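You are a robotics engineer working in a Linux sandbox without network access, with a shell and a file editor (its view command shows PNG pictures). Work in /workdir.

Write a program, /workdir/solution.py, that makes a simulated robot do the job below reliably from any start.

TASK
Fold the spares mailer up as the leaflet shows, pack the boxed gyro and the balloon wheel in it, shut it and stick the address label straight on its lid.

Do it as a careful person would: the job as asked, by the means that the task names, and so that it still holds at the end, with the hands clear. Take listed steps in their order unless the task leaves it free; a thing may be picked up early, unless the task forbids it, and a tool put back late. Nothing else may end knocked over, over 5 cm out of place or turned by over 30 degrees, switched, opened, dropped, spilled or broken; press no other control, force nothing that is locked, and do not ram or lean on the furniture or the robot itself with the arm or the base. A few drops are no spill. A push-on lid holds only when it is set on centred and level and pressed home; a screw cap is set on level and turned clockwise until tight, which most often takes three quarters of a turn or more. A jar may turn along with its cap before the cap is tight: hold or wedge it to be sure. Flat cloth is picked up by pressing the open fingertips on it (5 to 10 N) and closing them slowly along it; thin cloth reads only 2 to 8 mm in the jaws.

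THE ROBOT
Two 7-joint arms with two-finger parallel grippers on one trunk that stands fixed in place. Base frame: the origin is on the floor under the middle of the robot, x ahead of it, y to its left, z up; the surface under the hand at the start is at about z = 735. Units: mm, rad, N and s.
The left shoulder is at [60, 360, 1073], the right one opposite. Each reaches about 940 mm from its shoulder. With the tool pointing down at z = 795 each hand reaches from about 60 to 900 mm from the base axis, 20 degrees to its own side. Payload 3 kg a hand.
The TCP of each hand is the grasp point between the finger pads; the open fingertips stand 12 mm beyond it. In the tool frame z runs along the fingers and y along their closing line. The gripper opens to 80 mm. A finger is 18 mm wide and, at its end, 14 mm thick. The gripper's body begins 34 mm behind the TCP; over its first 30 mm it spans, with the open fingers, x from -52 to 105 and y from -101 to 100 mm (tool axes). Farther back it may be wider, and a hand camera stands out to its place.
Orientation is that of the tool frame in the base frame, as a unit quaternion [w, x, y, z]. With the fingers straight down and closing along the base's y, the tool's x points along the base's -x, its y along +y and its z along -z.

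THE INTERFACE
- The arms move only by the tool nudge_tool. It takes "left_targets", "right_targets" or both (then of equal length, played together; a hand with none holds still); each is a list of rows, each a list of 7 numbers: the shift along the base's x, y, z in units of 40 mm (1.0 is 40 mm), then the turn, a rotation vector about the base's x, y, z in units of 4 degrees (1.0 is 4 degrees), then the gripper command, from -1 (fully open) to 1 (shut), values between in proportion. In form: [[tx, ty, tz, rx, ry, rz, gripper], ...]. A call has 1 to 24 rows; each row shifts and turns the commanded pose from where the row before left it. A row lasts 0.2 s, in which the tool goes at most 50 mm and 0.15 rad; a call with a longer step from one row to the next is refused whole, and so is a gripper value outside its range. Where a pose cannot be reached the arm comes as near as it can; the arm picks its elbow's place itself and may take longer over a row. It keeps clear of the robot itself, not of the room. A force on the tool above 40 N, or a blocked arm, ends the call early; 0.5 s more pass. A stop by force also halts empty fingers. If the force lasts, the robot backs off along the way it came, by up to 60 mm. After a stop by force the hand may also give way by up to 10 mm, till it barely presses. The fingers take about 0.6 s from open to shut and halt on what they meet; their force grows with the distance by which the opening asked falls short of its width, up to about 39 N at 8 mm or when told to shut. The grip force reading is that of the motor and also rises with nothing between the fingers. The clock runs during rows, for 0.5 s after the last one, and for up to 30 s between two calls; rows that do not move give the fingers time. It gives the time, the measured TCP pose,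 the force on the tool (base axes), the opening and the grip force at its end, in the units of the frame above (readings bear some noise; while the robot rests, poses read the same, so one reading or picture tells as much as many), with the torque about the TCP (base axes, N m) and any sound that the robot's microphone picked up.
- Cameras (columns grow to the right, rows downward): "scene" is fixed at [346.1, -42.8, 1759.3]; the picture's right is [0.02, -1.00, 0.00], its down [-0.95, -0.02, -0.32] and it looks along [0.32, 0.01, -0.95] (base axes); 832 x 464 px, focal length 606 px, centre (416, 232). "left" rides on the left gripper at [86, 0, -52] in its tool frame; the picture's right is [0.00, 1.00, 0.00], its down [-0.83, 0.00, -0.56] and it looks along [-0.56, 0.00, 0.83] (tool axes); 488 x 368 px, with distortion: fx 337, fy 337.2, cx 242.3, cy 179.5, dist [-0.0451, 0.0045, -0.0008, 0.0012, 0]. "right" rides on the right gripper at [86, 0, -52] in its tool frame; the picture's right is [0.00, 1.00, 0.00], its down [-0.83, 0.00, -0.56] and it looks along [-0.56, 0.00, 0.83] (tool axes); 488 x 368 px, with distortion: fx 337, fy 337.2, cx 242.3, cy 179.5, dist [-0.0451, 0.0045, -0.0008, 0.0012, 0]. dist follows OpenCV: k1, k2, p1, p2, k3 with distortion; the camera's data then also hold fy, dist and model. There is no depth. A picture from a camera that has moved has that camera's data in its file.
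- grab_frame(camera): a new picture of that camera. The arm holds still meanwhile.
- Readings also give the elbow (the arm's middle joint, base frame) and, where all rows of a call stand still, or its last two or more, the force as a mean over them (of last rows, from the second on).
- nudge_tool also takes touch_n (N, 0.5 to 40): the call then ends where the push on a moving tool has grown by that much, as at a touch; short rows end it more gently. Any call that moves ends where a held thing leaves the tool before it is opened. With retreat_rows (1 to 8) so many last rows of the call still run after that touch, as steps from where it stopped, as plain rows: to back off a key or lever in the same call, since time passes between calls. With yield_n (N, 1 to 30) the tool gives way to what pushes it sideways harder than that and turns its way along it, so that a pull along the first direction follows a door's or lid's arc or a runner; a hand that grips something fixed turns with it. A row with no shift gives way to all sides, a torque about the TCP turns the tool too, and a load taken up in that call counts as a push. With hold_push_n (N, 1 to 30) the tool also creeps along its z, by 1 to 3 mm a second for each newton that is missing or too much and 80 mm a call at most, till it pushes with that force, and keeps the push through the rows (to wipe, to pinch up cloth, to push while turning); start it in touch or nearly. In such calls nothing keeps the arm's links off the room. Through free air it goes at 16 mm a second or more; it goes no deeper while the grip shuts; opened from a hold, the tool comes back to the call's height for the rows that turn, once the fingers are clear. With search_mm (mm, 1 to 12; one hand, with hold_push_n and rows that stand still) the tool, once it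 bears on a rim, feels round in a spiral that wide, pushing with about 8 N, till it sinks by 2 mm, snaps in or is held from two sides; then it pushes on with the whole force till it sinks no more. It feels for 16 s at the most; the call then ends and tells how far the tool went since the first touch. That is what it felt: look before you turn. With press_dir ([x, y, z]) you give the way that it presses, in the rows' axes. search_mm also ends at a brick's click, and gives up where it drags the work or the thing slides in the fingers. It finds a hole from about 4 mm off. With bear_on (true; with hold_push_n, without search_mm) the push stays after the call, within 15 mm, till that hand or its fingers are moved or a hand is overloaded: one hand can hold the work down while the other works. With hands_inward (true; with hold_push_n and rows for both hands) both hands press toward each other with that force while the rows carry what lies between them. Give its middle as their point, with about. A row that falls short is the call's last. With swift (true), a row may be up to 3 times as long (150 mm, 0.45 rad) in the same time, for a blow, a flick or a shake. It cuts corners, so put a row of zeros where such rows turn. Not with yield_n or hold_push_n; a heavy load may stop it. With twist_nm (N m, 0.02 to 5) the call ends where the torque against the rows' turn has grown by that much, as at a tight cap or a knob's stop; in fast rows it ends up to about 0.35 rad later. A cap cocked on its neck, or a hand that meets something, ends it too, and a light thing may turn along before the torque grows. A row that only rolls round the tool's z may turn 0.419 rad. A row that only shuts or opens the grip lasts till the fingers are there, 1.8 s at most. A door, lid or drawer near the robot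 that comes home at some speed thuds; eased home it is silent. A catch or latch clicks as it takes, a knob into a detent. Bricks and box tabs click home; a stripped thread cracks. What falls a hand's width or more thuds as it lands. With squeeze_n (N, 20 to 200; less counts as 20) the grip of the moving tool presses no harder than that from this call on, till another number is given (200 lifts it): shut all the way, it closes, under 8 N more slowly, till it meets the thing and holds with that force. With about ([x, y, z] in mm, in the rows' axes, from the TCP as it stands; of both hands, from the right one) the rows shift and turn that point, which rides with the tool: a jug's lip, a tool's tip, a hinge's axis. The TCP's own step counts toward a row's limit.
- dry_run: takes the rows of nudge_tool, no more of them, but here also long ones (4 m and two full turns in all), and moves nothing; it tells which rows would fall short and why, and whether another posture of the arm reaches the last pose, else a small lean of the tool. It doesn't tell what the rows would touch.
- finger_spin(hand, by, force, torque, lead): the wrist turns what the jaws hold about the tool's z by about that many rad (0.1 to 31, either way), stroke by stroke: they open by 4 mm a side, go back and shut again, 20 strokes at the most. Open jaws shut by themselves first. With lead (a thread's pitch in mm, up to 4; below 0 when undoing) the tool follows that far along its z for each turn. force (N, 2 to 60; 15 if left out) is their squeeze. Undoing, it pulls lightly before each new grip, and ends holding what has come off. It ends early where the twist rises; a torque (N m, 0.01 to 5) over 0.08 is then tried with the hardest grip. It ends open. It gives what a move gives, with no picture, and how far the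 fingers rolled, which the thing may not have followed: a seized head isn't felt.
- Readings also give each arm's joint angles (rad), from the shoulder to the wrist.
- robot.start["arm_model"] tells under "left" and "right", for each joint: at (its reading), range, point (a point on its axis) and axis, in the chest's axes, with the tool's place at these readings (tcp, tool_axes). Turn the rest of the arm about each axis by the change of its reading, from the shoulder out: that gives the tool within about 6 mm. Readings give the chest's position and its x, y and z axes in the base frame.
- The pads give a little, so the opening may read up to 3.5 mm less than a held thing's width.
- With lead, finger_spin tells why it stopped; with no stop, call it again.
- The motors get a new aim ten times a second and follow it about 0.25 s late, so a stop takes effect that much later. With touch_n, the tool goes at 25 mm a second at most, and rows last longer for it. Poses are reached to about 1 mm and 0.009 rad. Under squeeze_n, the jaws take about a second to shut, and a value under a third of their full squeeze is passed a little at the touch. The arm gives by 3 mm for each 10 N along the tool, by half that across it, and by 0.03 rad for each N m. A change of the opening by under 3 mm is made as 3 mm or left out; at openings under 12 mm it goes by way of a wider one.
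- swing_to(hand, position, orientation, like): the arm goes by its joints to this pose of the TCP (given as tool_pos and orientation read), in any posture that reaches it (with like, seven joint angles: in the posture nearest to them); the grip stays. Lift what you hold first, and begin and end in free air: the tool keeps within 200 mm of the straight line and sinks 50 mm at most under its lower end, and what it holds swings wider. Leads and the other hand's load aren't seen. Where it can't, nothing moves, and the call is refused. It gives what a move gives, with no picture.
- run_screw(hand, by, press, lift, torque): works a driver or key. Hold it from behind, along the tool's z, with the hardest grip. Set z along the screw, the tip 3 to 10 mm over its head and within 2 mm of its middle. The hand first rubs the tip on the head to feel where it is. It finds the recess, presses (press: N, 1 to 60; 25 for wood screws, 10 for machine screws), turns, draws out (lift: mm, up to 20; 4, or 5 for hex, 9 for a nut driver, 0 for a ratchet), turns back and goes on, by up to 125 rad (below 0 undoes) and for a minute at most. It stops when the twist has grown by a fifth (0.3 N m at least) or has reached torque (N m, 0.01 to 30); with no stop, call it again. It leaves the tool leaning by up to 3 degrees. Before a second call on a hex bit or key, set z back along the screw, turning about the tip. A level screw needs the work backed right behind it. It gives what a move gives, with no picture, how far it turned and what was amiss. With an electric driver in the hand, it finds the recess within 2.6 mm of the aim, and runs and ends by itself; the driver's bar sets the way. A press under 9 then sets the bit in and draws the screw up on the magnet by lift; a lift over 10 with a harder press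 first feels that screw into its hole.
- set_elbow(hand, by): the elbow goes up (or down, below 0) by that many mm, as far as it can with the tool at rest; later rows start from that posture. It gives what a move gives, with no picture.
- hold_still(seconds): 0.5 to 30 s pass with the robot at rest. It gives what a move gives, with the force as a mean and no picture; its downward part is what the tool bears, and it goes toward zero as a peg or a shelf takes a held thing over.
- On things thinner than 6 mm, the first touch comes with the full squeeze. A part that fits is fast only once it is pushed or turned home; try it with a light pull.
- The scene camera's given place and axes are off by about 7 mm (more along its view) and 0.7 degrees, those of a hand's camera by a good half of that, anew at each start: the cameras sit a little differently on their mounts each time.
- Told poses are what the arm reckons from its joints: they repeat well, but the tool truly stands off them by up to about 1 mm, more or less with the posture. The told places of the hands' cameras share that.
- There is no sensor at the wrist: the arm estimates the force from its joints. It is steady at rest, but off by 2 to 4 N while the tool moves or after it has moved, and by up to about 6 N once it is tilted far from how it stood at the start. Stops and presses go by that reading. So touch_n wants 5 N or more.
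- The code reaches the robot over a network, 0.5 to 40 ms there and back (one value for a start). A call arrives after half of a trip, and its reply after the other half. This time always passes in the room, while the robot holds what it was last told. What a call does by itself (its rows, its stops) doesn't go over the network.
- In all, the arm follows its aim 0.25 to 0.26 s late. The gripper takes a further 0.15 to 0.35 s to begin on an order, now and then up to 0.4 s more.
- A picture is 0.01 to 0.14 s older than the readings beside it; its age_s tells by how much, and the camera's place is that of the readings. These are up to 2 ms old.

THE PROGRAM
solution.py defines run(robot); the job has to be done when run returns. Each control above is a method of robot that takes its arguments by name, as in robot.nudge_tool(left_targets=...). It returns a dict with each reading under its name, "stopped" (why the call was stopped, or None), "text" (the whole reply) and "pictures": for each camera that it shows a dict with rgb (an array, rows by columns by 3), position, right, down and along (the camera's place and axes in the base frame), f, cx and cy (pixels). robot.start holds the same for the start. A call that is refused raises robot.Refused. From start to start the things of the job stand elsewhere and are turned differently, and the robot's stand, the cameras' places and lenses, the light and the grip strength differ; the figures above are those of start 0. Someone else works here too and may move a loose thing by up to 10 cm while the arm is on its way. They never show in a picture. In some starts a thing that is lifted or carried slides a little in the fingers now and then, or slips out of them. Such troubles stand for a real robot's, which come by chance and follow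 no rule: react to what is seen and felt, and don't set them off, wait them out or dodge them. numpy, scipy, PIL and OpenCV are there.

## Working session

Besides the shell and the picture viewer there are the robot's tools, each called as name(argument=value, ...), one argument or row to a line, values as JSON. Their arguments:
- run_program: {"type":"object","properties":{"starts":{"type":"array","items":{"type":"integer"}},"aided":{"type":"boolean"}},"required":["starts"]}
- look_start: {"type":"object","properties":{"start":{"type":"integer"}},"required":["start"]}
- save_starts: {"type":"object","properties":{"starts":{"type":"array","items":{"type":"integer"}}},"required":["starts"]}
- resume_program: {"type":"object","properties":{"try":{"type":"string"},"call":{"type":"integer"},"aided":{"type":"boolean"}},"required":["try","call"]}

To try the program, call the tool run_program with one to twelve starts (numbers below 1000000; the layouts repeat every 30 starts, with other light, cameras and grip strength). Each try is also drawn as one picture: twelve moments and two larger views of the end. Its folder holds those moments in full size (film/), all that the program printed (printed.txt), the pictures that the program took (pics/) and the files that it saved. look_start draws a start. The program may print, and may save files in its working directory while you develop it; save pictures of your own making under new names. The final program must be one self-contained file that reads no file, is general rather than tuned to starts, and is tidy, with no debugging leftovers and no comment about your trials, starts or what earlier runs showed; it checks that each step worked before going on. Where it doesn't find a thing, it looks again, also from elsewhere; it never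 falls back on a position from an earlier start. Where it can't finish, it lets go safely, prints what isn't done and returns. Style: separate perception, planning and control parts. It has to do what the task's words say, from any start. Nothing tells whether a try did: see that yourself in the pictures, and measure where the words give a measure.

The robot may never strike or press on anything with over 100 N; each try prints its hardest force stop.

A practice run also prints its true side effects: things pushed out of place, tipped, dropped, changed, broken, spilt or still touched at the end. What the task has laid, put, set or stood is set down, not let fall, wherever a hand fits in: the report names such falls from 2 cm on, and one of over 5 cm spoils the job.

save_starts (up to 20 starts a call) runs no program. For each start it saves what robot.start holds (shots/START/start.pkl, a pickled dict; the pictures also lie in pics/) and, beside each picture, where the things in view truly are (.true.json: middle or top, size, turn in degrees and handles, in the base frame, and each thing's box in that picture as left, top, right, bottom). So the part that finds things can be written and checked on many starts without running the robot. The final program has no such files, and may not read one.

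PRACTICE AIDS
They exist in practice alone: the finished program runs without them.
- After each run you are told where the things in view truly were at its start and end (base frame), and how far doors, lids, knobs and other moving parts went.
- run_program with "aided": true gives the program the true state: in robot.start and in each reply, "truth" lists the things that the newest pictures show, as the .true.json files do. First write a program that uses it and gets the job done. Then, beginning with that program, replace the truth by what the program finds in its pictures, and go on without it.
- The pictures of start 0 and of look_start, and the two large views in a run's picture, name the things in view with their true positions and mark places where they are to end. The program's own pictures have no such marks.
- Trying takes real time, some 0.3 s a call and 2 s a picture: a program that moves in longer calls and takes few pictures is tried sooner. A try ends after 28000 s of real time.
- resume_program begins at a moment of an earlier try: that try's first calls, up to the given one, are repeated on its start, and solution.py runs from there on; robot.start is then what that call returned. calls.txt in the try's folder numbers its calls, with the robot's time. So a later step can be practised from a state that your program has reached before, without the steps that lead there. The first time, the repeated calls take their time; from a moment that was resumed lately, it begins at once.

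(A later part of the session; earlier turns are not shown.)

```bash
cd /workdir && cat src/f_job.py; cat src/b_percep.py
```

```text
# ----------------------------------------------------------------------- job

WORK_AREA = ((430, 900), (-650, 650))
STATION_FROM_BOARD = -118
ELBOW_ROOM = 465


class Job:
    """The steps of the job, each with the look or the feel that shows it has worked."""

    def __init__(self, robot):
        self.arms = Arms(robot)
        self.mounts = {camera: np.zeros(len(Fit.MOUNT_SPREAD)) for camera in HANDS}
        self.box = {}
        self.places = {}
        self.station = None

    def steps(self):
        return [
            ("finding the things", self.survey),
            ("placing the blank", self.place_blank),
            ("raising the back wall", self.raise_back_wall),
            ("creasing the back wall", self.crease_back_wall),
            ("raising the front wall", self.raise_front_wall),
            ("folding the right ears", lambda: self.fold_ears("right")),
            ("locking the right wall", lambda: self.lock_side_wall("right")),
            ("changing hands", self.change_hands),
            ("folding the left ears", lambda: self.fold_ears("left")),
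            ("locking the left wall", lambda: self.lock_side_wall("left")),
            ("letting go of the tray", self.leave_tray),
            ("packing the gyro", lambda: self.pack(GYRO, -36, 45)),
            ("packing the wheel", lambda: self.pack(WHEEL, 36, 52)),
            ("creasing the wings", self.crease_wings),
            ("shutting the lid", self.shut_lid),
            ("peeling the label", self.peel_label),
            ("sticking the label on", self.stick_label),
        ]

    # looking

    def plan(self, kind, hand, *more):
        return kind(Frame.of(self.box), hand, *more)

    def look(self, *hands):
        self.arms.wait(0.5)
        return [View(hand, self.arms.shoot(hand), self.mounts) for hand in hands]

    def look_from(self, poses):
        self.arms.move_both({hand: Leg(pose) for hand, pose in poses.items()})
        return self.look(*poses)

    def look_around(self, hands, *places):
        """Views of the mailer from some of a LookPlan's places."""
        return [view for place in places
                for view in self.look_from({hand: place(self.plan(LookPlan, hand)) for hand in hands})]

    def track(self, views, loose=(), reach=12):
        """Bring the mailer's state up to date; loose gives the creases whose angles are in doubt."""
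        fit = Fit(MAILER, self.box, {"x": 8, "y": 8, "yaw": 3, **dict(loose)}, views, reach)
        if fit.support() < 0.25:
            raise Trouble("the mailer is not where or how it should be")
        self.box = fit.state
        return fit

    def swing_elbows_out(self):
        """With its elbow out, an arm keeps away from the other one and its wrist stays bent."""
        poses = {hand: self.plan(LookPlan, hand).aloft() for hand in HANDS}
        self.arms.move_both({hand: Leg(pose) for hand, pose in poses.items()})
        for hand, pose in poses.items():
            self.arms.swing(hand, pose, ELBOW_MIDWAY)

    # the flat blank

    def survey(self):
        front = Frame.on_board(565, 0)
        views = []
        for poses in zip(*(LookPlan(front, hand).overviews() for hand in HANDS)):
            views += self.look_from(dict(zip(HANDS, poses)))
            blank, score = search(MAILER, views, WORK_AREA)
            if score > 0.3:
                break
        else:
            raise Trouble("the mailer was not found")
        self.box = blank
        for poses in zip(*(self.plan(LookPlan, hand).calibration() for hand in HANDS)):
            views += self.look_from(dict(zip(HANDS, poses)))
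        fit = Fit(MAILER, blank, {"x": 20, "y": 20, "yaw": 5}, views, 20, HANDS)
        board = find(BOARD, views, around(blank, 200))
        if fit.support() < 0.5 or board is None:
            raise Trouble("the mailer and its board could not be made out")
        self.box, self.station = fit.state, Frame.of(board).moved((STATION_FROM_BOARD, 0, 0))
        self.arms.linkages["left"].room = board["y"] + ELBOW_ROOM

    def place_blank(self):
        """Push the blank until its front wall overhangs the board, where a finger gets under it."""
        for _ in range(6):
            u, v, _ = self.station.local(Frame.of(self.box).origin)
            square = -10 < u < 6 and abs(self.box["yaw"] - self.station.state()["yaw"]) < 3
            if square and v > -6:
                return
            if square or v < -30:
                self.arms.move("right", *self.plan(PushPlan, "right").inward(8 - v, self.station))
            else:
                goal = self.station.moved((0, v, 0))
                plans = {hand: self.plan(PushPlan, hand) for hand in HANDS}
                self.arms.move_both({hand: plans[hand].hover(goal) for hand in HANDS})
                for legs in zip(*(plans[hand].lengthwise(goal) for hand in HANDS)):
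                    self.arms.move_both(dict(zip(HANDS, legs)))
            views = self.look_around(HANDS, LookPlan.corner)
            self.box = search(MAILER, views, around(self.box, 130))[0]
            self.track(views)
        raise Trouble("the blank would not slide into place")

    def raise_back_wall(self):
        arms = self.arms
        self.swing_elbows_out()
        arms.turn_elbow("left", ELBOW_OUT)
        front, rear = self.plan(BackWallPlan, "left"), self.plan(BackWallPlan, "right")
        arms.move_both({"left": front.to_front_edge(), "right": rear.to_pin()})
        arms.move("right", rear.pin())
        arms.move("left", *front.lift_base())
        arms.wait(5)
        arms.move("left", front.lower_base())
        arms.move_both({"left": front.around_base(), "right": rear.unpin()})
        arms.move("left", *front.tip_base_down())
        self.box["back"] = 48
        self.track(self.look(*HANDS), {"back": 8, "lid": 3}, 20)

    def crease_back_wall(self):
        """Card springs back, so the wall is folded far over to come to rest upright."""
        arms = self.arms
        front, rear = self.plan(BackWallPlan, "left"), self.plan(BackWallPlan, "right")
        arms.turn_elbow("left", ELBOW_OUT)
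        arms.move_both({"left": front.to_base(), "right": rear.to_rear()})
        arms.move("left", front.hold_base())
        arms.bear_down("left", 23)
        arms.move("right", *rear.overfold())
        for angle in (165, 170):
            if arms.force("right") < 30:
                arms.move("right", rear.overfold_to(angle))
                arms.wait(1)
        arms.wait(9)
        arms.move("right", *rear.release())
        arms.move("left", front.off_base())
        self.box.update({"back": 89, "lid": -23, "left back ear": -30, "right back ear": -25})
        self.track(self.look(*HANDS), {"back": 5, "lid": 10, "left back ear": 10, "right back ear": 10})

    # the tray

    def raise_front_wall(self):
        arms = self.arms
        holder, lifter = self.plan(FrontWallPlan, "right"), self.plan(FrontWallPlan, "left")
        for hand in HANDS:
            arms.turn_elbow(hand, ELBOW_OUT)
        arms.move_both({"left": lifter.to_edge(), "right": holder.to_base()})
        arms.move("right", holder.hold_base())
        arms.bear_down("right", 22)
        arms.move("left", *lifter.raise_wall())
        arms.bear_down("right", 14)
        arms.grip("left", SHUT)
        if not 0.5 < arms.width("left") < 6:
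            raise Trouble("the front wall is not between the fingers")
        arms.move("right", holder.off_base())
        self.box["front"] = 90
        self.slide_box("left", 0)

    def slide_box(self, holder, v):
        """The hand that holds the front wall slides the box to v at the station and presses it down."""
        self.box.update(self.station.moved((0, v, 0)).state())
        self.arms.move(holder, *self.plan(FrontWallPlan, holder).slide())
        self.arms.bear_down(holder, 15)

    def fold_ears(self, hand):
        self.track(self.look_around([hand], LookPlan.corner, LookPlan.beside), {"lid": 5, "back": 2})
        self.arms.turn_elbow(hand, ELBOW_OUT)
        plan = self.plan(SideWallPlan, hand)
        self.arms.move(hand, *plan.fold_back_ear())
        self.arms.wait(6)
        self.arms.move(hand, *plan.leave_back_ear(), *plan.fold_front_ear())
        self.arms.wait(6)
        self.arms.move(hand, *plan.leave_front_ear(), *plan.right_back_wall())
        self.box.update({f"{hand} front ear": 93, f"{hand} back ear": 93, "back": 90})

    def lock_side_wall(self, hand):
        arms = self.arms
        self.track(self.look_around([hand], LookPlan.corner), reach=6)
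        arms.turn_elbow(hand, ELBOW_OUT)
        plan = self.plan(SideWallPlan, hand)
        arms.move(hand, *plan.raise_wall(), *plan.roll_wall())
        arms.move(hand, *plan.lock_wall(arms.reached(hand)))
        self.box.update({f"{hand} {panel}": 90 for panel in ("front ear", "back ear", "outer", "top", "inner")})
        self.track(self.look_around([hand], LookPlan.corner), reach=6)

    def change_hands(self):
        self.arms.turn_elbow("right", ELBOW_OUT)
        self.arms.move("right", *self.plan(FrontWallPlan, "right").take())
        if not 0.5 < self.arms.width("right") < 6:
            raise Trouble("the front wall is not between the fingers")
        self.arms.move("left", *self.plan(FrontWallPlan, "left").let_go())
        self.slide_box("right", -45)

    def leave_tray(self):
        self.slide_box("right", 5)
        self.arms.move("right", *self.plan(FrontWallPlan, "right").let_go())
        self.track(self.look_around(HANDS, LookPlan.beside, LookPlan.corner), {"lid": 5})

    # the contents

    def locate(self, shape, hand, z=0.0):
        """Look for a thing on one side of the board, from one place after another."""
        views = []
        for pose in LookPlan(self.station, hand).side_views():
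            views += self.look_from({hand: pose})
            state = find(shape, views, WORK_AREA, z)
            if state is not None:
                return state
        raise Trouble(f"the {shape.name} was not found")

    def pack(self, shape, v, width):
        arms, hand = self.arms, "left"
        arms.turn_elbow(hand, ELBOW_MIDWAY)
        state = self.locate(shape, hand)
        spin = (110 - state["yaw"]) % 180 - 20 if shape is GYRO else 0
        plan = self.plan(PackPlan, hand, state, spin)
        arms.move(hand, Leg(plan.over_thing(150), plan.over_thing(45)))
        state = find(shape, self.look(hand), around(state, 30)) or state
        plan = self.plan(PackPlan, hand, state, spin)
        arms.move(hand, Leg(plan.over_thing(25), plan.over_thing(4), step=12))
        arms.grip(hand, SHUT, squeeze_n=25)
        arms.wait(0.5)
        if abs(arms.width(hand) - width) > 6:
            raise Trouble(f"the {shape.name} is not between the fingers")
        arms.move(hand, plan.carry(v), plan.set_down(v), carrying=True)
        arms.grip(hand, width + 9, squeeze_n=200)
        arms.move(hand, plan.withdraw(v, width + 9))

    # the lid

    def crease_wings(self):
        arms = self.arms
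        self.track(self.look_around(HANDS, LookPlan.beside), {"lid": 5})
        left, right = self.plan(LidPlan, "left"), self.plan(LidPlan, "right")
        rise = 180 - self.box["back"] - self.box["lid"]
        arms.turn_elbow("right", ELBOW_MIDWAY)
        arms.move_both({"left": left.beside_wing(), "right": right.over_flap(rise)})
        arms.move("right", *right.pinch_flap(rise), right.stand_lid(rise))
        arms.turn_elbow("left", ELBOW_UP)
        arms.move("left", *left.fold_wing(), Leg(left.pinch_wing()))
        loosen, leave = right.leave_flap()
        arms.move("right", loosen)
        arms.move("left", Leg(left.pinch_wing(lower=6), step=GENTLE))
        arms.move("right", leave, Leg(right.beside_wing().poses[-1]))
        arms.turn_elbow("right", ELBOW_UP)
        arms.move("right", *right.fold_wing(), Leg(right.pinch_wing()))
        arms.wait(5)
        arms.move("right", *right.leave_wing())
        arms.turn_elbow("right", ELBOW_LOW)
        arms.move("right", right.to_flap())
        arms.turn_elbow("right", ELBOW_OUT)
        arms.move("right", *right.fold_flap())
        arms.move("left", *left.leave_wing())
        arms.turn_elbow("left", ELBOW_LOW)
        self.box.update({"lid": -4, "tuck": 107, "left wing": 103, "right wing": 103})

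    def shut_lid(self):
        arms = self.arms
        self.track(self.look_around(["left"], LookPlan.beside, LookPlan.corner), {"lid": 3})
        left, right = self.plan(LidPlan, "left"), self.plan(LidPlan, "right")
        arms.turn_elbow("left", ELBOW_OUT - 10)
        arms.move("left", *left.hold_side_wall())
        arms.move("right", *right.guide_flap_in(), *right.push_lid_home())
        arms.wait(2)
        arms.move("right", right.leave_lid())
        arms.move("left", left.leave_side_wall())
        self.box.update({"lid": 91, "tuck": 88})
        self.track(self.look_around(HANDS, LookPlan.beside, LookPlan.corner))

    # the label

    def peel_label(self):
        arms, hand = self.arms, "right"
        state = self.locate(LABEL, hand, LABEL_Z)
        feeder = Frame.on_board(state["x"], state["y"], state["yaw"])
        views = self.look_from({hand: LookPlan(feeder, hand).above()})
        views += self.look_from({hand: Plan(feeder, hand).at(-20, 20, 220, 40, 90)})
        state = find(LABEL, views, around(state, 30), LABEL_Z)
        plan = LabelPlan(Frame.on_board(state["x"], state["y"], state["yaw"]), hand)
        arms.move(hand, Leg(plan.at(-90, 60, 220, 40, 90, -10)))
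        arms.swing(hand, plan.before_feeder(), 50)
        arms.move(hand, *plan.reach())
        self.look(hand)
        arms.grip(hand, SHUT)
        arms.move(hand, *plan.peel(), carrying=True)

    def stick_label(self):
        arms = self.arms
        left, right = self.plan(LabelPlan, "left"), self.plan(LabelPlan, "right")
        arms.turn_elbow("left", ELBOW_MIDWAY)
        arms.move("right", right.over_lid(), carrying=True)
        self.look(*HANDS)
        arms.move("right", *right.lay())
        arms.move("left", *left.hold_down())
        arms.move("right", *right.release())
        arms.move("left", left.lift_off())
        arms.move("right", Leg(right.at(-90, 220, 200, OPEN, 90, -30)))
        self.look_around(["left"], LookPlan.above)
        for u in (34, 11, -11, -34):
            arms.move("left", *left.dab(u))
        self.look_around(["left"], LookPlan.above, LookPlan.corner)

    def give_up(self):
        pass


def run(robot):
    job = Job(robot)
    steps = job.steps()
    for index, (name, step) in enumerate(steps):
        try:
            step()
        except Trouble as trouble:
            job.give_up()
            print(f"Stopped while {name}: {trouble}.")
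            print("Not done:", ", ".join(name for name, _ in steps[index:]))
            return
    print("The mailer is packed, shut and labelled.")


# ---------------------------------------------------------------- perception

class View:
    """One picture with its camera.

    The camera's mount corrects its told place: a shift and a turn in its own axes, then a shift
    and a tilt of its arm in the base's x and y.
    """

    def __init__(self, name, shot, mounts):
        self.name, self.mounts = name, mounts
        self.eye = np.array(shot["position"], float)
        told = np.column_stack([shot["right"], shot["down"], shot["along"]])
        self.axes = Rotation.from_matrix(told).as_matrix()
        self.focal = np.array([shot["f"], shot.get("fy", shot["f"])], float)
        self.centre = np.array([shot["cx"], shot["cy"]], float)
        self.dist = np.zeros(5) if shot.get("dist") is None else np.array(shot["dist"], float)
        rgb = np.asarray(shot["rgb"], np.float32)
        self.height, self.width = rgb.shape[:2]
        self.grey = rgb @ np.float32([0.3, 0.59, 0.11])
        red, green, blue = np.log(cv2.GaussianBlur(rgb, (0, 0), 0.7) + 6).transpose(2, 0, 1)
        warm, bright = red - blue - 0.3, 0.6 * (green - math.log(120))
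        self.tints = {"card": warm, "dark": -warm, "blue": -warm - 0.75, "white": bright,
                      "yellow": warm + bright}

    def frame(self):
        mount = self.mounts[self.name]
        turn = rot_x(mount[3]) @ rot_y(mount[4]) @ rot_z(mount[5])
        arm = Frame(self.eye + [mount[6], mount[7], 0], rot_x(mount[8]) @ rot_y(mount[9]) @ self.axes)
        return arm.moved(mount[:3], turn)

    def pixels(self, local):
        """Pixels of points given in the camera's own frame."""
        depth = np.maximum(local[..., 2], 1e-3)
        x, y = local[..., 0] / depth, local[..., 1] / depth
        k1, k2, p1, p2, k3 = self.dist
        r2 = np.minimum(x * x + y * y, 2.5)
        gain = 1 + r2 * (k1 + r2 * (k2 + r2 * k3))
        bent = np.stack([x * gain + 2 * p1 * x * y + p2 * (r2 + 2 * x * x),
                         y * gain + p1 * (r2 + 2 * y * y) + 2 * p2 * x * y], -1)
        return np.clip(self.centre + self.focal * bent, -1e4, 1e4)

    def project(self, points):
        return self.pixels(self.frame().local(points))

    def shows(self, pixels, margin=5):
        """Which pixels lie in the picture and, for a hand's camera, above its own fingers."""
        bottom = self.height - margin if self.name == "scene" else 0.75 * self.height
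        x, y = pixels[..., 0], pixels[..., 1]
        return (x > margin) & (x < self.width - margin) & (y > margin) & (y < bottom)

    @staticmethod
    def sample(image, pixels):
        grid = np.asarray(pixels, np.float32)
        return cv2.remap(image, grid[..., 0], grid[..., 1], cv2.INTER_LINEAR,
                         borderMode=cv2.BORDER_REPLICATE)


class Outline:
    """The points of a shape's edges that stand against the background in one view."""

    def __init__(self, shape, state, view):
        self.view = view
        frames, camera = shape.frames(state), view.frame()
        self.names = np.concatenate([[name] * len(slab.points) for name, slab in shape.slabs.items()])
        self.local = np.vstack([slab.points for slab in shape.slabs.values()])
        points = camera.local(self.points(frames))
        tangents = np.vstack([slab.tangents @ frames[name].axes.T
                              for name, slab in shape.slabs.items()]) @ camera.axes
        rays = points / np.linalg.norm(points, axis=1)[:, None]
        across = np.cross(rays, tangents)
        size = np.linalg.norm(across, axis=1)
        across /= np.maximum(size, 1e-9)[:, None] * view.focal[0]

        def covered(offset):
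            probes = (rays + offset * across) @ camera.axes.T
            return np.any([slab.crossed(frames[name].local(camera.origin), probes @ frames[name].axes)
                           for name, slab in shape.slabs.items()], 0)

        one, other = covered(0.05), covered(-0.05)
        across[one] *= -1
        pixels = view.pixels(points)
        keep = (one != other) & ~covered(2.5) & ~covered(5) & covered(-2.5)
        keep &= (size > 0.3) & (points[:, 2] > 40) & view.shows(pixels)
        along = (view.pixels(points + 0.1 * tangents) - pixels)[keep]
        normals = along[:, ::-1] * [1, -1] / np.linalg.norm(along, axis=1)[:, None]
        outward = (view.pixels(rays + across) - pixels)[keep]
        self.normals = normals * np.sign((normals * outward).sum(1))[:, None]
        self.names, self.local, self.pixels = self.names[keep], self.local[keep], pixels[keep]
        self.scale = view.focal[0] / points[keep, 2]

    def points(self, frames):
        points = np.zeros_like(self.local)
        for name, frame in frames.items():
            own = self.names == name
            points[own] = frame.point(self.local[own])
        return points

    def measure(self, colour, reach):
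        """How many pixels outward the true edge lies from each point; nan where none is seen."""
        if not len(self.pixels):
            return np.zeros(0)
        limit = np.clip(reach * self.scale, 2.5, 45)[:, None]
        steps = np.arange(-math.ceil(limit.max()) - 5, math.ceil(limit.max()) + 5.1, 0.5)
        line = self.pixels[:, None] + self.normals[:, None] * steps[:, None]
        beside = self.normals[:, None, ::-1] * [1, -1]
        tint, grey = (np.mean([self.view.sample(image, line + k * beside) for k in (-1, 0, 1)], 0)
                      for image in (self.view.tints[colour], self.view.grey))
        drop = np.mean([np.roll(tint, k, 1) - np.roll(tint, -k, 1) for k in (2, 4, 6)], 0)
        peak = (drop >= np.roll(drop, 1, 1)) & (drop >= np.roll(drop, -1, 1))
        valid = peak & (drop > 0.22) & (np.abs(steps) <= limit) & self.view.shows(line)
        best = np.argmax(valid * np.minimum(drop, 0.45) * np.exp(-(steps / limit) ** 2), 1)
        near = np.abs(steps - steps[best][:, None]) <= 2
        slope = np.roll(grey, 1, 1) - np.roll(grey, -1, 1)
        slope *= np.sign((slope * near).sum(1))[:, None]
        sharp = (slope * near).max(1) > 5
        weight = np.where(sharp[:, None], slope, drop) * near
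        weight = np.maximum(weight - 0.4 * weight.max(1)[:, None], 0)
        offset = (weight * steps).sum(1) / np.maximum(weight.sum(1), 1e-9)
        return np.where(valid.any(1), offset, np.nan)


class Fit:
    """A shape's state that lays its outline best onto the edges in some views.

    spread names what may change and by about how much; reach is how far off the edges may be;
    cameras names those whose mounts are calibrated along with it.
    """

    EDGE_PIXELS = 1.0
    MOUNT_SPREAD = np.array([5.0, 5.0, 6.0, 0.5, 0.5, 0.5, 0.4, 0.4, 0.15, 0.15])

    def __init__(self, shape, guess, spread, views, reach=12.0, cameras=()):
        self.shape, self.state, self.views = shape, dict(guess), views
        self.free, self.cameras = list(spread), cameras
        sigma = np.concatenate([list(spread.values())] + [self.MOUNT_SPREAD] * len(cameras))
        first = self._values()
        for span in [max(2.5, reach * 0.7 ** k) for k in range(int(3 * math.log(reach)) + 2)]:
            outlines = [Outline(shape, self.state, view) for view in views]
            offsets = np.concatenate([o.measure(shape.colour, span) for o in outlines])
            scale = np.concatenate([np.maximum(0.7, 0.3 * span * o.scale) for o in outlines])
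            seen = np.isfinite(offsets)
            slopes, values = self._slopes(outlines)[seen], self._values()
            step = np.zeros(len(values))
            for _ in range(6):
                weight = 1 / (1 + ((offsets[seen] - slopes @ step) / scale[seen]) ** 2) ** 2
                weighted = slopes.T * weight / (scale[seen] / 0.7 * self.EDGE_PIXELS) ** 2
                information = weighted @ slopes + np.diag(sigma ** -2.0)
                step = np.linalg.solve(information, weighted @ offsets[seen] + (first - values) / sigma ** 2)
            self._assign(values + step)
        self.error = dict(zip(self.free, np.sqrt(np.diag(np.linalg.inv(information)))))
        self.outlines = [Outline(shape, self.state, view) for view in views]
        self.offsets = np.concatenate([o.measure(shape.colour, 2.5) for o in self.outlines])
        self.names = np.concatenate([o.names for o in self.outlines])
        self.matched = np.abs(np.nan_to_num(self.offsets, nan=9.0)) < 1.5

    def support(self, *panels):
        """The share of the outline (of these panels) that the pictures bear out."""
        own = np.isin(self.names, panels) if panels else np.ones(len(self.names), bool)
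        return self.matched[own].sum() / max(own.sum(), 8)

    def _values(self):
        mounts = [self.views[0].mounts[name] for name in self.cameras]
        return np.concatenate([[self.state.get(key, 0.0) for key in self.free]] + mounts)

    def _assign(self, values):
        self.state.update(zip(self.free, values))
        for name, mount in zip(self.cameras, values[len(self.free):].reshape(-1, len(self.MOUNT_SPREAD))):
            self.views[0].mounts[name] = mount.copy()

    def _slopes(self, outlines):
        values, columns = self._values(), []
        for change in 0.01 * np.eye(len(values)):
            self._assign(values + change)
            frames = self.shape.frames(self.state)
            columns.append(np.concatenate([((o.view.project(o.points(frames)) - o.pixels) * o.normals).sum(1)
                                           for o in outlines]) / 0.01)
        self._assign(values)
        return np.array(columns).T


def search(shape, views, area, z=0.0):
    """The state in which a flat-lying shape best matches its colour's patches, and how well (0 to 1).

    area gives the least and the greatest x and y to try; z is how far above the board it lies.
    """
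    corners = np.vstack([slab.corners for slab in shape.slabs.values()])
    radius = np.linalg.norm(corners, axis=1).max()
    cell = 2.0 if radius < 100 else 4.0
    half = math.ceil(radius / cell) + 8
    xs, ys = (np.arange(low - half * cell, high + half * cell, cell) for low, high in area)
    top = CARD_Z + z + max(slab.high for slab in shape.slabs.values())
    grid = np.stack(np.broadcast_arrays(xs[:, None], ys[None], top), -1)
    evidence, count = 0, 0
    for view in views:
        pixels = view.project(grid)
        shown = view.shows(pixels)
        evidence = evidence + shown * np.clip(view.sample(view.tints[shape.colour], pixels) / 0.2, -1, 1)
        count = count + shown
    evidence = np.float32(evidence / np.maximum(count, 1))
    best, state = -1.0, None
    for yaw in shape.turns:
        mask = np.zeros((2 * half + 1,) * 2, np.float32)
        for slab in shape.slabs.values():
            cells = (slab.corners @ rot_z(yaw)[:2, :2].T / cell + half)[:, ::-1]
            cv2.fillConvexPoly(mask, np.round(8 * cells).astype(np.int32), 1.0, shift=3)
        template = mask - cv2.GaussianBlur(mask, (0, 0), 4)
        scores = cv2.matchTemplate(evidence, template, cv2.TM_CCORR) / np.abs(template).sum()
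        _, score, _, (column, row) = cv2.minMaxLoc(scores)
        if score > best:
            best, state = score, {"x": xs[row + half], "y": ys[column + half], "z": z, "yaw": float(yaw)}
    return state, best


def find(shape, views, area, z=0.0):
    """The state of a thing that lies somewhere in the area, or None if the views don't show it."""
    state, score = search(shape, views, area, z)
    if score < (0.25 if shape in (MAILER, BOARD) else 0.45):
        return None
    fit = Fit(shape, state, {"x": 20, "y": 20, "yaw": 5 if len(shape.turns) > 1 else 0.1}, views, 8)
    return fit.state if fit.support() > 0.45 else None


def around(state, radius):
    return [(state[axis] - radius, state[axis] + radius) for axis in "xy"]
```

```bash
cd /workdir && cat build.py dev/hooks.py dev/mock.py dev/model.py dev/t15.py dev/t10.py; ls runs | tail -20; ls shots | head -40; nproc
```

```text
# usage: build.py final | dev [stop step] | resume RUNDIR step [stop step]
import sys,glob,pickle,base64
a=sys.argv[1:]; s=''.join(open(f).read() for f in sorted(glob.glob('/workdir/src/*.py')))
if a[0]!='final':
    s+=open('/workdir/dev/hooks.py').read(); stop=None; res='None'
    if a[0]=='resume':
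        d=glob.glob('/workdir/runs/'+a[1]+'/**/dev.pkl',recursive=True)[0]; S=pickle.load(open(d,'rb'))['states']; k=[n for n in S if a[2] in n][0]
        res='pickle.loads(base64.b64decode(%r))'%base64.b64encode(S[k]); print('resume',k,'call',pickle.loads(S[k])['n']); stop=a[3] if len(a)>3 else None
    elif len(a)>1: stop=a[1]
    s+='_STOP=%r\n_RESUME=%s\n'%(stop,res)
compile(s,'solution.py','exec'); open('/workdir/solution.py','w').write(s)


# ---- dev hooks (practice only)
import pickle,base64,sys,traceback,time
np.set_printoptions(precision=1,suppress=True,linewidth=200)
_SH={'front wall':'F','back wall':'B','lid':'lid','left front ear':'LFe','right front ear':'RFe','left back ear':'LBe','right back ear':'RBe','left outer wall':'Lo','left wall top':'Lt','left inner wall':'Li','right outer wall':'Ro','right wall top':'Rt','right inner wall':'Ri','left lid wing':'Lw','right lid wing':'Rw','tuck flap':'T'}
_D=dict(n=0,T={},log=[],pics=[],fits=[],states={},ang={},calls=[])
def _log(*a): _D['log'].append(' '.join(str(x) for x in a))
def _where():
    f=sys._getframe(2); out=[]
    while f:
        if isinstance(f.f_locals.get('self'),Job) and f.f_code.co_name!='<lambda>' and f.f_code.co_name[0] not in '<_': out.append('%s:%d'%(f.f_code.co_name,f.f_lineno-f.f_code.co_firstlineno))
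        f=f.f_back
    return out[-1] if out else '-'
def _truth(r):
    for t in r.get('truth',[]): _D['T'][t['name']]=t
    return {t['name']:t for t in r.get('truth',[])}
def _start(r): return r.start if 'arm_model' in r.start else {**_RESUME['start'],**r.start}
class _Robot:
    def __init__(s,r): s.r=r; s.L={h:Linkage(_start(r),h) for h in HANDS}; s.start=_start(r); s.Refused=r.Refused; _truth(r.start)
    def __getattr__(s,n):
        def f(**k):
            r=getattr(s.r,n)(**k); _D['n']+=1; T=_truth(r)
            if n=='grab_frame': r['pictures'][k['camera']]['n']=_D['n']; return r
            if 'clock' not in r: return r
            m=T.get('spares mailer'); ang={_SH.get(x[14:],x[14:]):t['now'] for x,t in sorted(T.items()) if 'now' in t}
            ch=' '.join('%s=%.0f'%(a,v) for a,v in ang.items() if abs(v-_D['ang'].get(a,0))>1.5)
            for a,v in ang.items():
                if abs(v-_D['ang'].get(a,0))>1.5: _D['ang'][a]=v
            it=' '.join('%s%s'%(x[-5:],[int(c) for c in T[x]['centre']]+[int(T[x]['yaw']+90),T[x]['tilt']]) for x in ('boxed gyro','balloon wheel','address label') if x in T and _D.get(x)!=(T[x]['centre'],T[x]['yaw']) and not _D.update({x:(T[x]['centre'],T[x]['yaw'])}))
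            hs=[h for h in HANDS if h+'_targets' in k or k.get('hand')==h]
            _log('%d t%.0f %s %s'%(_D['n'],r['clock'],_where(),''.join(h[0] for h in hs) or 'w'),('%d,%d,%d y%g t%g'%(*m['centre'],m['yaw']+90,m['tilt'])) if m else '-',ch,it,'|',
                 ' '.join('%s%s w%.0f'%(h[0],str(np.round(r[h+'_wrist_force']).astype(int).tolist()).replace(' ',''),r[h+'_gripper_width'])+(' s%.0f'%s.L[h].forward(r[h+'_joint angles'])[1] if h in hs else '')+(' q6=%.2f'%r[h+'_joint angles'][5] if r[h+'_joint angles'][5]<0.35 else '') for h in HANDS),r.get('sound') or '',('STOP '+r['stopped'][:110]) if r['stopped'] else '')
            _D['last']=r; _D['calls'].append(dict(n=_D['n'],name=n,args=k,where=_where(),stopped=r['stopped'],**{x:r[x] for x in r if x.startswith(('left_','right_'))}))
            return r
        return f
_vi=View.__init__
def _vinit(s,name,shot,mounts): _vi(s,name,shot,mounts); s.n=shot.get('n',0)
View.__init__=_vinit
_fi=Fit.__init__
def _finit(s,shape,guess,spread,views,reach=12.0,cameras=()):
    _fi(s,shape,guess,spread,views,reach,cameras)
    t=_D['T'].get({'mailer':'spares mailer'}.get(getattr(shape,'name',''),getattr(shape,'name','')))
    err=np.array([s.state['x']-t['centre'][0],s.state['y']-t['centre'][1],(s.state['yaw']-t['yaw'])%180-90]) if t and 'x' in s.state else None
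    _log('   FIT',getattr(shape,'name',''),[v.n for v in views],'err',err,'sup %.2f n%d'%(s.support(),len(s.names)),' '.join('%s=%.1f(%.1f)'%(k,s.state[k],s.error[k]) for k in spread))
    _D['fits'].append(dict(n=_D['n'],shape=getattr(shape,'name',''),guess=dict(guess),spread=dict(spread),views=[(v.n,v.name) for v in views],reach=reach,state=dict(s.state),mounts={k:v.copy() for k,v in views[0].mounts.items()},truth=dict(_D['T'])))
Fit.__init__=_finit
_steps=Job.steps
def _devsteps(job):
    out=[]; names=[n for n,_ in _steps(job)]
    first=names.index(_RESUME['step']) if _RESUME else 0
    if _RESUME:
        job.__dict__.update({k:(Frame(*v) if k=='station' and v else v) for k,v in _RESUME['job'].items()}); job.arms.aim={h:Pose(*p) for h,p in _RESUME['aim'].items()}
        _D['n']=_RESUME['n']; job.arms.reading=dict(job.arms.reading)
    for name,step in _steps(job)[first:]:
        def go(name=name,step=step):
            if name==_STOP: raise Trouble('dev stop')
            _log('==',name,'after call',_D['n'])
            _D['states'][name]=pickle.dumps(dict(step=name,n=_D['n'],start={k:job.arms.robot.start[k] for k in ('arm_model','chest position','chest axes')},aim={h:tuple(p) for h,p in job.arms.aim.items()},job={k:((v.origin,v.axes) if k=='station' and v else v) for k,v in job.__dict__.items() if k!='arms'}))
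            step()
        out.append((name,go))
    return out
Job.steps=_devsteps
_run=run
def run(robot):
    try: _run(_Robot(robot))
    except Exception: _log(traceback.format_exc()); print(traceback.format_exc()[-400:])
    r=_D.get('last')
    if r: _log('END',_D['ang'],[(r[h+'_elbow'],r[h+'_joint angles']) for h in HANDS])
    open('log.txt','w').write('\n'.join(_D['log'])+'\n'); pickle.dump(dict(fits=_D['fits'],states=_D['states'],calls=_D['calls']),open('dev.pkl','wb'))
import sys,glob,pickle
sys.path.insert(0,'/workdir/dev')
import model as md, lay
exec(compile(''.join(open(f).read() for f in sorted(glob.glob('/workdir/src/*.py'))),'src','exec'))
np.set_printoptions(precision=1,suppress=True,linewidth=200)
S=int(sys.argv[1]); T=lay.load(S); start=pickle.load(open(f'/workdir/shots/{S}/start.pkl','rb'))
tr=lambda n:dict(x=T[n]['centre'][0],y=T[n]['centre'][1],yaw=T[n]['yaw']+90)
lab=tr('address label'); board=dict(x=lab['x']-3,y=lab['y']+345,yaw=0)
def where():
    f=sys._getframe()
    while f and not (isinstance(f.f_locals.get('self'),Job) and f.f_code.co_name in cur): f=f.f_back
    return '%s:%d'%(f.f_code.co_name,f.f_lineno-f.f_code.co_firstlineno)
def follow(h,q,P):
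    lo,hi=np.array(md.AM[h]['range']).T
    for k in range(8):
        p,Q,ax,pt=md.fk(h,q); e=np.r_[(P.position-p)/1000,Rotation.from_matrix(P.axes@Q.T).as_rotvec()]
        if np.abs(e).max()<1e-4: break
        J=np.r_[np.cross(ax,p-pt).T/1000,ax.T]; q=np.clip(q+J.T@np.linalg.solve(J@J.T+1e-5*np.eye(6),e),lo,hi)
    return q
QQ='q' in sys.argv
W={h:[] for h in HANDS}; LK={h:Linkage(start,h) for h in HANDS}
Arms.bear_down=lambda *a:None
def shelf(h,q):
    if h=='right': return 999
    p,Q,ax,pt=md.fk(h,q); Y=board['y']+620; out=[]
    for c,a,l,r in ((pt[3],ax[3],115,58),(pt[5],ax[5],130,55),(pt[1],ax[1],110,58)):
        if c is pt[1] or np.allclose(c,pt[1]): continue
        out.append(Y-c[1]-l*abs(a[1])-r*math.sqrt(1-a[1]**2))
    out+=[Y-v[:,1].max() for v in md.hand(p,Q,80).values()]
    return min(out)
LAST=[0]; _po=Linkage.posture
def _pp(s,*a): LAST[0]=_po(s,*a); return LAST[0]
Linkage.posture=_pp
class R:
    class Refused(Exception): pass
    def __init__(s): s.start=start; s.r=dict(start); s.r['stopped']=None; s.t=0; s.k=0; s.P={h:Arms(s).aim[h] for h in HANDS}; s.seen=set(); s.q={h:np.array(start[h+'_joint angles'],float) for h in HANDS}
    def put(s,h,P):
        s.P[h]=P; x,y,z,w=Rotation.from_matrix(P.axes).as_quat(); s.r.update({h+'_tool_pos':P.position,h+'_orientation':[w,x,y,z],h+'_gripper_width':max(P.opening,3) if not s.w else s.w})
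    w=0
    def check(s):
        H={h:md.hand(P.position,P.axes,P.opening) for h,P in s.P.items()}
        c=md.clear(H['left'],H['right'],6)
        room={'feeder':md.box((lab['x']-21,lab['x']+97),(lab['y']-60,lab['y']+60),(747,822)),'label':md.box((lab['x']-45,lab['x']+45),(lab['y']-33,lab['y']+33),(821,822))}
        c+=md.clear(H['right'],room,6)
        f=sys._getframe(); 
        while f and not (isinstance(f.f_locals.get('self'),Job) and f.f_code.co_name in cur): f=f.f_back
        if c and f and (f.f_lineno,c[0][1:]) not in s.seen: s.seen.add((f.f_lineno,c[0][1:])); print('   near',f.f_code.co_name,f.f_lineno-f.f_code.co_firstlineno,c[:2])
    def nudge_tool(s,left_targets=None,right_targets=None,**k):
        n=len(left_targets or right_targets); assert n<=24; s.t+=.2*n+.5; s.k+=1
        for i in range(n):
            for h,rows in (('left',left_targets),('right',right_targets)):
                if rows:
                    r=np.array(rows[i]); assert np.linalg.norm(r[:3])*40<=50 and np.radians(np.linalg.norm(r[3:6])*4)<=.15,r
                    P=s.P[h]; s.put(h,Pose(P.position+40*r[:3],Rotation.from_rotvec(np.radians(4*r[3:6])).as_matrix()@P.axes,40-40*r[6]))
                    s.q[h]=q=follow(h,s.q[h],s.P[h]); s.r[h+'_joint angles']=q; lo,hi=np.array(md.AM[h]['range']).T; m=np.minimum(q-lo,hi-q); W[h].append((q[5],LK[h].forward(q)[1],m.min(),m.argmin()+1,s.k,shelf(h,q)))
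            if CHECK and (i%3==0 or i==n-1): s.check()
        if QQ: print(s.k,where(),*[(h[0],np.round(s.q[h],2).tolist(),round(LK[h].forward(s.q[h])[1]),round(shelf(h,s.q[h]))) for h,t in (('left',left_targets),('right',right_targets)) if t])
        return dict(s.r)
    def hold_still(s,seconds): s.t+=seconds; s.k+=1; return dict(s.r)
    def swing_to(s,hand,position,orientation,like):
        w,x,y,z=orientation; s.put(hand,Pose(np.array(position),Rotation.from_quat([x,y,z,w]).as_matrix(),s.P[hand].opening)); s.t+=3; s.q[hand]=np.array(like); s.r[hand+'_joint angles']=s.q[hand]; return dict(s.r)
    def set_elbow(s,hand,by):
        s.q[hand]=LAST[0]; s.r[hand+'_joint angles']=s.q[hand]; s.t+=2; return dict(s.r)
CHECK='c' in sys.argv
cur=[n for n in dir(Job) if n[0]!='_' and n not in('look','look_from','look_around')]
robot=R(); job=Job(robot); truth={MAILER:tr('spares mailer'),BOARD:board,GYRO:tr('boxed gyro'),WHEEL:tr('balloon wheel'),LABEL:lab}
pics=[0]
def View(*a): pics[0]+=1
Arms.shoot=lambda *a:None
def search(shape,views,area,z=0):
    if job.station: v=job.station.local(Frame.of(job.box).origin)[1]; return job.station.moved((0,max(v,0),0)).state(),1
    return truth[shape],1
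def find(shape,views,area,z=0):
    robot.w={GYRO:45,WHEEL:52}.get(shape,0); return truth[shape]
class Fit:
    def __init__(s,shape,guess,spread,*a,**k): s.state=dict(guess); s.error={k:1 for k in spread}
    def support(s,*a): return 1
for name,step in job.steps():
    try: step()
    except Trouble as e: print('TROUBLE',e)
    o=''
    for h in HANDS:
        w=np.array(W[h]); W[h]=[]
        o+=' | %s q6 %5.2f sw %3.0f..%3.0f lim %.2f(%d) %s'%(h[0],w[:,0].min(),w[:,1].min(),w[:,1].max(),w[:,2].min(),w[w[:,2].argmin(),3],'shelf %4.0f'%w[:,5].min() if h=='left' else '') if len(w) else ' |'+' '*48
    print('%-24s t=%3.0f'%(name,robot.t),o)
import numpy as np, cv2, pickle, math
from scipy.spatial import ConvexHull, cKDTree
from scipy.spatial.transform import Rotation as Rot
from lib0 import Rx,Ry,Rz,DOWN,rv
AM=pickle.load(open('/workdir/shots/0/start.pkl','rb'))['arm_model']
CH=np.array([0,0,1073.])
def fk(h,q):
    m=AM[h];R=np.eye(3);t=np.zeros(3);ax=[];pt=[]
    for i in range(7):
        a=np.array(m['axis'][i]);a=a/np.linalg.norm(a);p=np.array(m['point'][i])
        ax.append(R@a);pt.append(R@p+t+CH)
        Q=Rot.from_rotvec(a*(q[i]-m['at'][i])).as_matrix()
        t=R@(p-Q@p)+t;R=R@Q
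    return R@np.array(m['tcp'])+t+CH,R@np.array(m['tool_axes']).T,np.array(ax),np.array(pt)
def ik(h,p,R,q=None,it=60):
    m=AM[h];lo,hi=np.array(m['range']).T;q=np.array(m['at'] if q is None else q,float)
    for k in range(it):
        P,Q,ax,pt=fk(h,q)
        e=np.r_[(p-P)/300,Rot.from_matrix(R@Q.T).as_rotvec()]
        J=np.r_[np.cross(ax,P-pt).T/300,ax.T]
        Ji=J.T@np.linalg.inv(J@J.T+1e-3*np.eye(6))
        g=-0.1*np.array([0,0,1,0,0,0,0])*q+0.3*(np.maximum(0,lo+0.3-q)-np.maximum(0,q-hi+0.3))
        d=Ji@e+(np.eye(7)-Ji@J)@g*(k<it-8)
        q=np.clip(q+d*min(1,0.3/(np.abs(d).max()+1e-9)),lo,hi)
    P,Q,ax,pt=fk(h,q)
    return q,np.linalg.norm(p-P)+300*Rot.from_matrix(R@Q.T).magnitude(),np.minimum(q-lo,hi-q)
def box(x,y,z): return np.array([[a,b,c] for a in x for b in y for c in z],float)
def cyl(a,b,r,n=12):
    a,b=np.array(a,float),np.array(b,float);d=(b-a)/np.linalg.norm(b-a);e=np.cross(d,[0.3,0.5,0.8]);e/=np.linalg.norm(e);f=np.cross(d,e)
    return np.array([c+r*(e*math.cos(t)+f*math.sin(t)) for c in (a,b) for t in np.arange(n)*2*math.pi/n])
def hand_parts(g):
    P={}
    for s,n in ((1,'+'),(-1,'-')):
        o=g/2
        P['tip'+n]=box((-9,9),(s*o,s*(o+14)),(-6,12))
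        P['fin'+n]=np.r_[box((-9,9),(s*(o+9),s*(o+14)),(-6,)),box((-11,11),(s*(o+10),s*(o+26)),(-23,-34))]
    P['body']=np.r_[box((-19,19),(-95,95),(-34,)),box((-23,23),(-101,101),(-46,-100)),box((-31,31),(-35,35),(-75,-100)),box((-20,20),(-92,92),(-112,))]
    P['block']=box((-52,-28),(-18,18),(-83,-45))
    P['cam']=np.array([[x,y,z] for x,z in ((94,-47),(111,-68),(92,-81),(73,-61)) for y in (-14,14)],float)
    P['brk']=cyl((25,0,-94),(85,0,-70),5,6)
    P['l7']=cyl((0,0,-100),(0,0,-200),45)
    P['grip']=box((-25,25),(30,92),(-160,-112))
    P['cable']=box((-8,8),(-100,-40),(-128,-100))
    return P
def hand(p,R,g,h=None,q=None):
    P={k:v@R.T+p for k,v in hand_parts(g).items()}
    if h is not None:
        _,_,ax,pt=fk(h,q)
        w=pt[5];top=p-R[:,2]*210
        P['l6']=cyl(p-R[:,2]*200,p-R[:,2]*262,48)
        P['wrist']=cyl(w-ax[5]*50,w+ax[5]*50,52)
        d=(pt[4]-pt[3]);P['fore']=cyl(w,pt[3],55)
    return P
def extr(poly): return np.array([[u,v,z] for u,v in poly for z in (-1.5,1.5)],float)
def mir(poly): return poly+[(u,-v) for u,v in poly[::-1]]
def hinge(pv,ax,a):
    R=rv(ax,a) if abs(a)>1e-9 else np.eye(3);pv=np.array(pv,float);T=np.eye(4);T[:3,:3]=R;T[:3,3]=pv-R@pv;return T
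def mailer(**a):
    g=lambda k:a.get(k,0);T={'base':hinge((56.5,0,0),(0,1,0),g('pitch'))@hinge((0,98*np.sign(g('roll')),0),(-1,0,0),g('roll'))};S={'base':mir([(-56.5,98),(56.5,98)])}
    T['F']=T['base']@hinge((-56.5,0,0),(0,1,0),g('F'));S['F']=mir([(-56.5,96),(-114,96)])
    T['B']=T['base']@hinge((56.5,0,0),(0,-1,0),g('B'));S['B']=mir([(56.5,96),(114,96)])
    T['lid']=T['B']@hinge((114,0,0),(0,-1,0),g('lid'));S['lid']=mir([(114,87),(224,87)])
    T['tuck']=T['lid']@hinge((224,0,0),(0,-1,0),g('tuck'));S['tuck']=mir([(224,83),(260,83),(272,77),(278,62)])
    for s,n in ((1,'L'),(-1,'R')):
        H=lambda v,k:hinge((0,s*v,0),(s,0,0),g(n+k))
        for w,t in (('F',-1),('B',1)):
            T[n+w+'e']=T[w]@H(95,w+'e');S[n+w+'e']=[(t*u,s*v) for u,v in ((59,95),(59,145),(63,149),(97,149),(111,125),(113,95))]
        T[n+'o']=T['base']@H(98,'o');S[n+'o']=[(-58,s*98),(58,s*98),(58,s*156),(-58,s*156)]
        T[n+'t']=T[n+'o']@H(156,'t');S[n+'t']=[(-54,s*156),(54,s*156),(54,s*163),(-54,s*163)]
        T[n+'i']=T[n+'t']@H(163,'i');S[n+'i']=[(-54,s*163),(54,s*163),(51,s*220),(-51,s*220)]
        T[n+'w']=T['lid']@H(87,'w');S[n+'w']=[(u,s*v) for u,v in ((117,87),(120,101),(130,114),(145,127),(164,137),(197,137),(217,87))]
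    return {k:extr(S[k])@T[k][:3,:3].T+T[k][:3,3] for k in S},T
def room(du=0):
    return {'board':box((-117+du,283+du),(-450,450),(-13.5,-1.5)),'table':box((-127+du,500),(-600,600),(-40,-13.5)),
            'feeder':box((65+du,183+du),(-405,-285),(-1.5,73.5)),'label':box((41+du,131+du),(-378,-312),(73.4,74))}
def gap(A,B):
    """separating-axis clearance of two convex point sets (lower bound; negative = overlap)"""
    if (A.min(0)-B.max(0)).max()>25 or (B.min(0)-A.max(0)).max()>25: return 25
    D=(A[:,None]-B[None]).reshape(-1,3);return float(ConvexHull(D).equations[:,3].max())
def clear(A,B,lim=8,skip=()):
    out=[(round(gap(a,b),1),i,j) for i,a in A.items() for j,b in B.items() if not any((i.startswith(s) and j==t) for s,t in skip)]
    return sorted(o for o in out if o[0]<lim)
def draw(groups,view,size=(520,420),scale=1.1,centre=(0,0,70)):
    az,el=view;a,e=math.radians(az),math.radians(el)
    d=np.array([math.cos(a)*math.cos(e),math.sin(a)*math.cos(e),-math.sin(e)]);r=np.array([math.sin(a),-math.cos(a),0]);dn=np.cross(d,r)
    W,H=size;im=np.full((H,W,3),255,np.uint8);Z=np.full((H,W),1e9);ID=np.zeros((H,W),int);k=0
    for P,col in groups:
        for V in P.values():
            k+=1;S=(V-centre)@np.array([r,dn,d]).T*scale+[W/2,H/2,0];hl=ConvexHull(S)
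            for tri,eq in zip(hl.simplices,hl.equations):
                if eq[2]>-1e-3: continue
                m=np.zeros((H,W),np.uint8);cv2.fillConvexPoly(m,np.round(S[tri,:2]*8).astype(np.int32),1,8,3);y,x=np.nonzero(m)
                z=np.clip(-(eq[0]*x+eq[1]*y+eq[3])/eq[2],S[tri,2].min(),S[tri,2].max());ok=z<Z[y,x]
                Z[y[ok],x[ok]]=z[ok];ID[y[ok],x[ok]]=k;im[y[ok],x[ok]]=np.array(col)*(0.65-0.3*eq[2]-0.12*eq[1]).clip(0,1)
    im[1:,1:][(ID[1:,1:]!=ID[:-1,1:])|(ID[1:,1:]!=ID[1:,:-1])]=0
    return im
def arm_parts(h,q,g=40):
    p,R,ax,pt=fk(h,q); s=1 if h=='right' else -1
    W=pt[5]; z5=pt[5]-pt[4]; f=ax[4]*s; y5=ax[5]*s; t=R[:,2]
    P={}
    P['upper']=cyl(pt[1],pt[2],58,8)
    P['elbow']=cyl(pt[3]-ax[3]*112,pt[3]+ax[3]*112,56,8)
    P['fore']=cyl(W-f*400,W-f*200,56,8)
    P['flat']=np.r_[cyl(W+y5*45,W+y5*128,52,8),cyl(W-f*200,W-f*200+y5*95,45,8)]
    P['l6']=np.r_[cyl(W-y5*56,W+y5*44,50,8),cyl(pt[6]-t*((pt[6]-W)@t)-t*82,pt[6]-t*((pt[6]-W)@t)+t*51,46,8)]
    H=hand(p,R,g)
    for k in ('body','cam','l7','grip','cable','block'): P[k]=H[k]
    return P
def gap2(A,B):
    if (A.min(0)-B.max(0)).max()>60 or (B.min(0)-A.max(0)).max()>60: return 60
    D=(A[:,None]-B[None]).reshape(-1,3);return min(60,float(ConvexHull(D).equations[:,3].max()))
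def arms_gap(ql,qr):
    A,B=arm_parts('left',ql),arm_parts('right',qr); hand_=('body','cam','block','cable','grip')
    return min((round(gap2(a,b)),i,j) for i,a in A.items() for j,b in B.items() if not(i in hand_ and j in hand_))
def shelf_gap(q,by):
    A=arm_parts('left',q); S={'up':box((-200,1500),(by+620,by+1000),(1285,1500)),'low':box((-200,1500),(by+620,by+1000),(878,1060))}
    return min((round(gap2(a,b)),i,j) for i,a in A.items() for j,b in S.items())
from kin import *
for s,by in ((0,-5),(3,-145),(22,-10),(19,95)):
    C=pickle.load(open(f'../runs/061_start{s}/dev.pkl','rb'))['calls']
    for c in C:
        g=md.arms_gap(c['left_joint angles'],c['right_joint angles']); k=md.shelf_gap(c['left_joint angles'],by)
        if g[0]<15 or k[0]<15: print(s,c['n'],c['where'],g,k,(c['stopped'] or '')[:60])
from kin import *
h='right'
def poses(F):
    S=SideWallPlan(F,h);B=BackWallPlan(F,h);W=FrontWallPlan(F,h);L=LidPlan(F,h)
    return {'under0':B._under_base(0),'under60':B._under_base(60),'onbase':B._on_base(0),'edge':W._at_edge(0),'astride':W.astride(0),
     'hook97':S._hook(97,138),'hook20':S._hook(20,134),'be8':S._back_ear(8),'be90':S._back_ear(90),'be158':S._back_ear(158),'fe0':S._front_ear(0),'fe158':S._front_ear(158),
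     'nudge':S.right_back_wall()[1].poses[0],'w227':S._finger(227,0,0),'w200':S._finger(200,36,25),'w97':S._finger(97,103,25,80),'w50':S._finger(50,59,25,55,0),
     'wing0':L._wing(0),'wing160':L._wing(160),'side':L._on_side_wall(0),'v29':L._straddle(29,116,33,-22),'hold':LabelPlan(F,h)._on_label(0)}
R={}
for c in ((531,-144),(531,-20),(531,144)):
    for n,P in poses(Frame.on_board(*c)).items():
        R.setdefault(n,[]).append(' '.join('%5.2f/%4.1f'%(q[5],q[4]) if e<.01 else '    --    ' for q,e in (ik_sw(h,P,sw) for sw in (-25,0,25,45,65))))
for n,r in R.items(): print('%-8s'%n,' | '.join(r))
054_start0
055_start0
056_start0
057_start0
058_start0
059_start1
059_start19
059_start22
059_start28
059_start4
059_start9
060_start0
060_start19
060_start22
060_start3
061_start0
061_start19
061_start22
061_start3
062_start0
0
1
10
11
12
13
14
15
16
17
18
19
2
20
21
22
23
24
25
26
27
28
29
3
4
5
6
7
8
9
2
```

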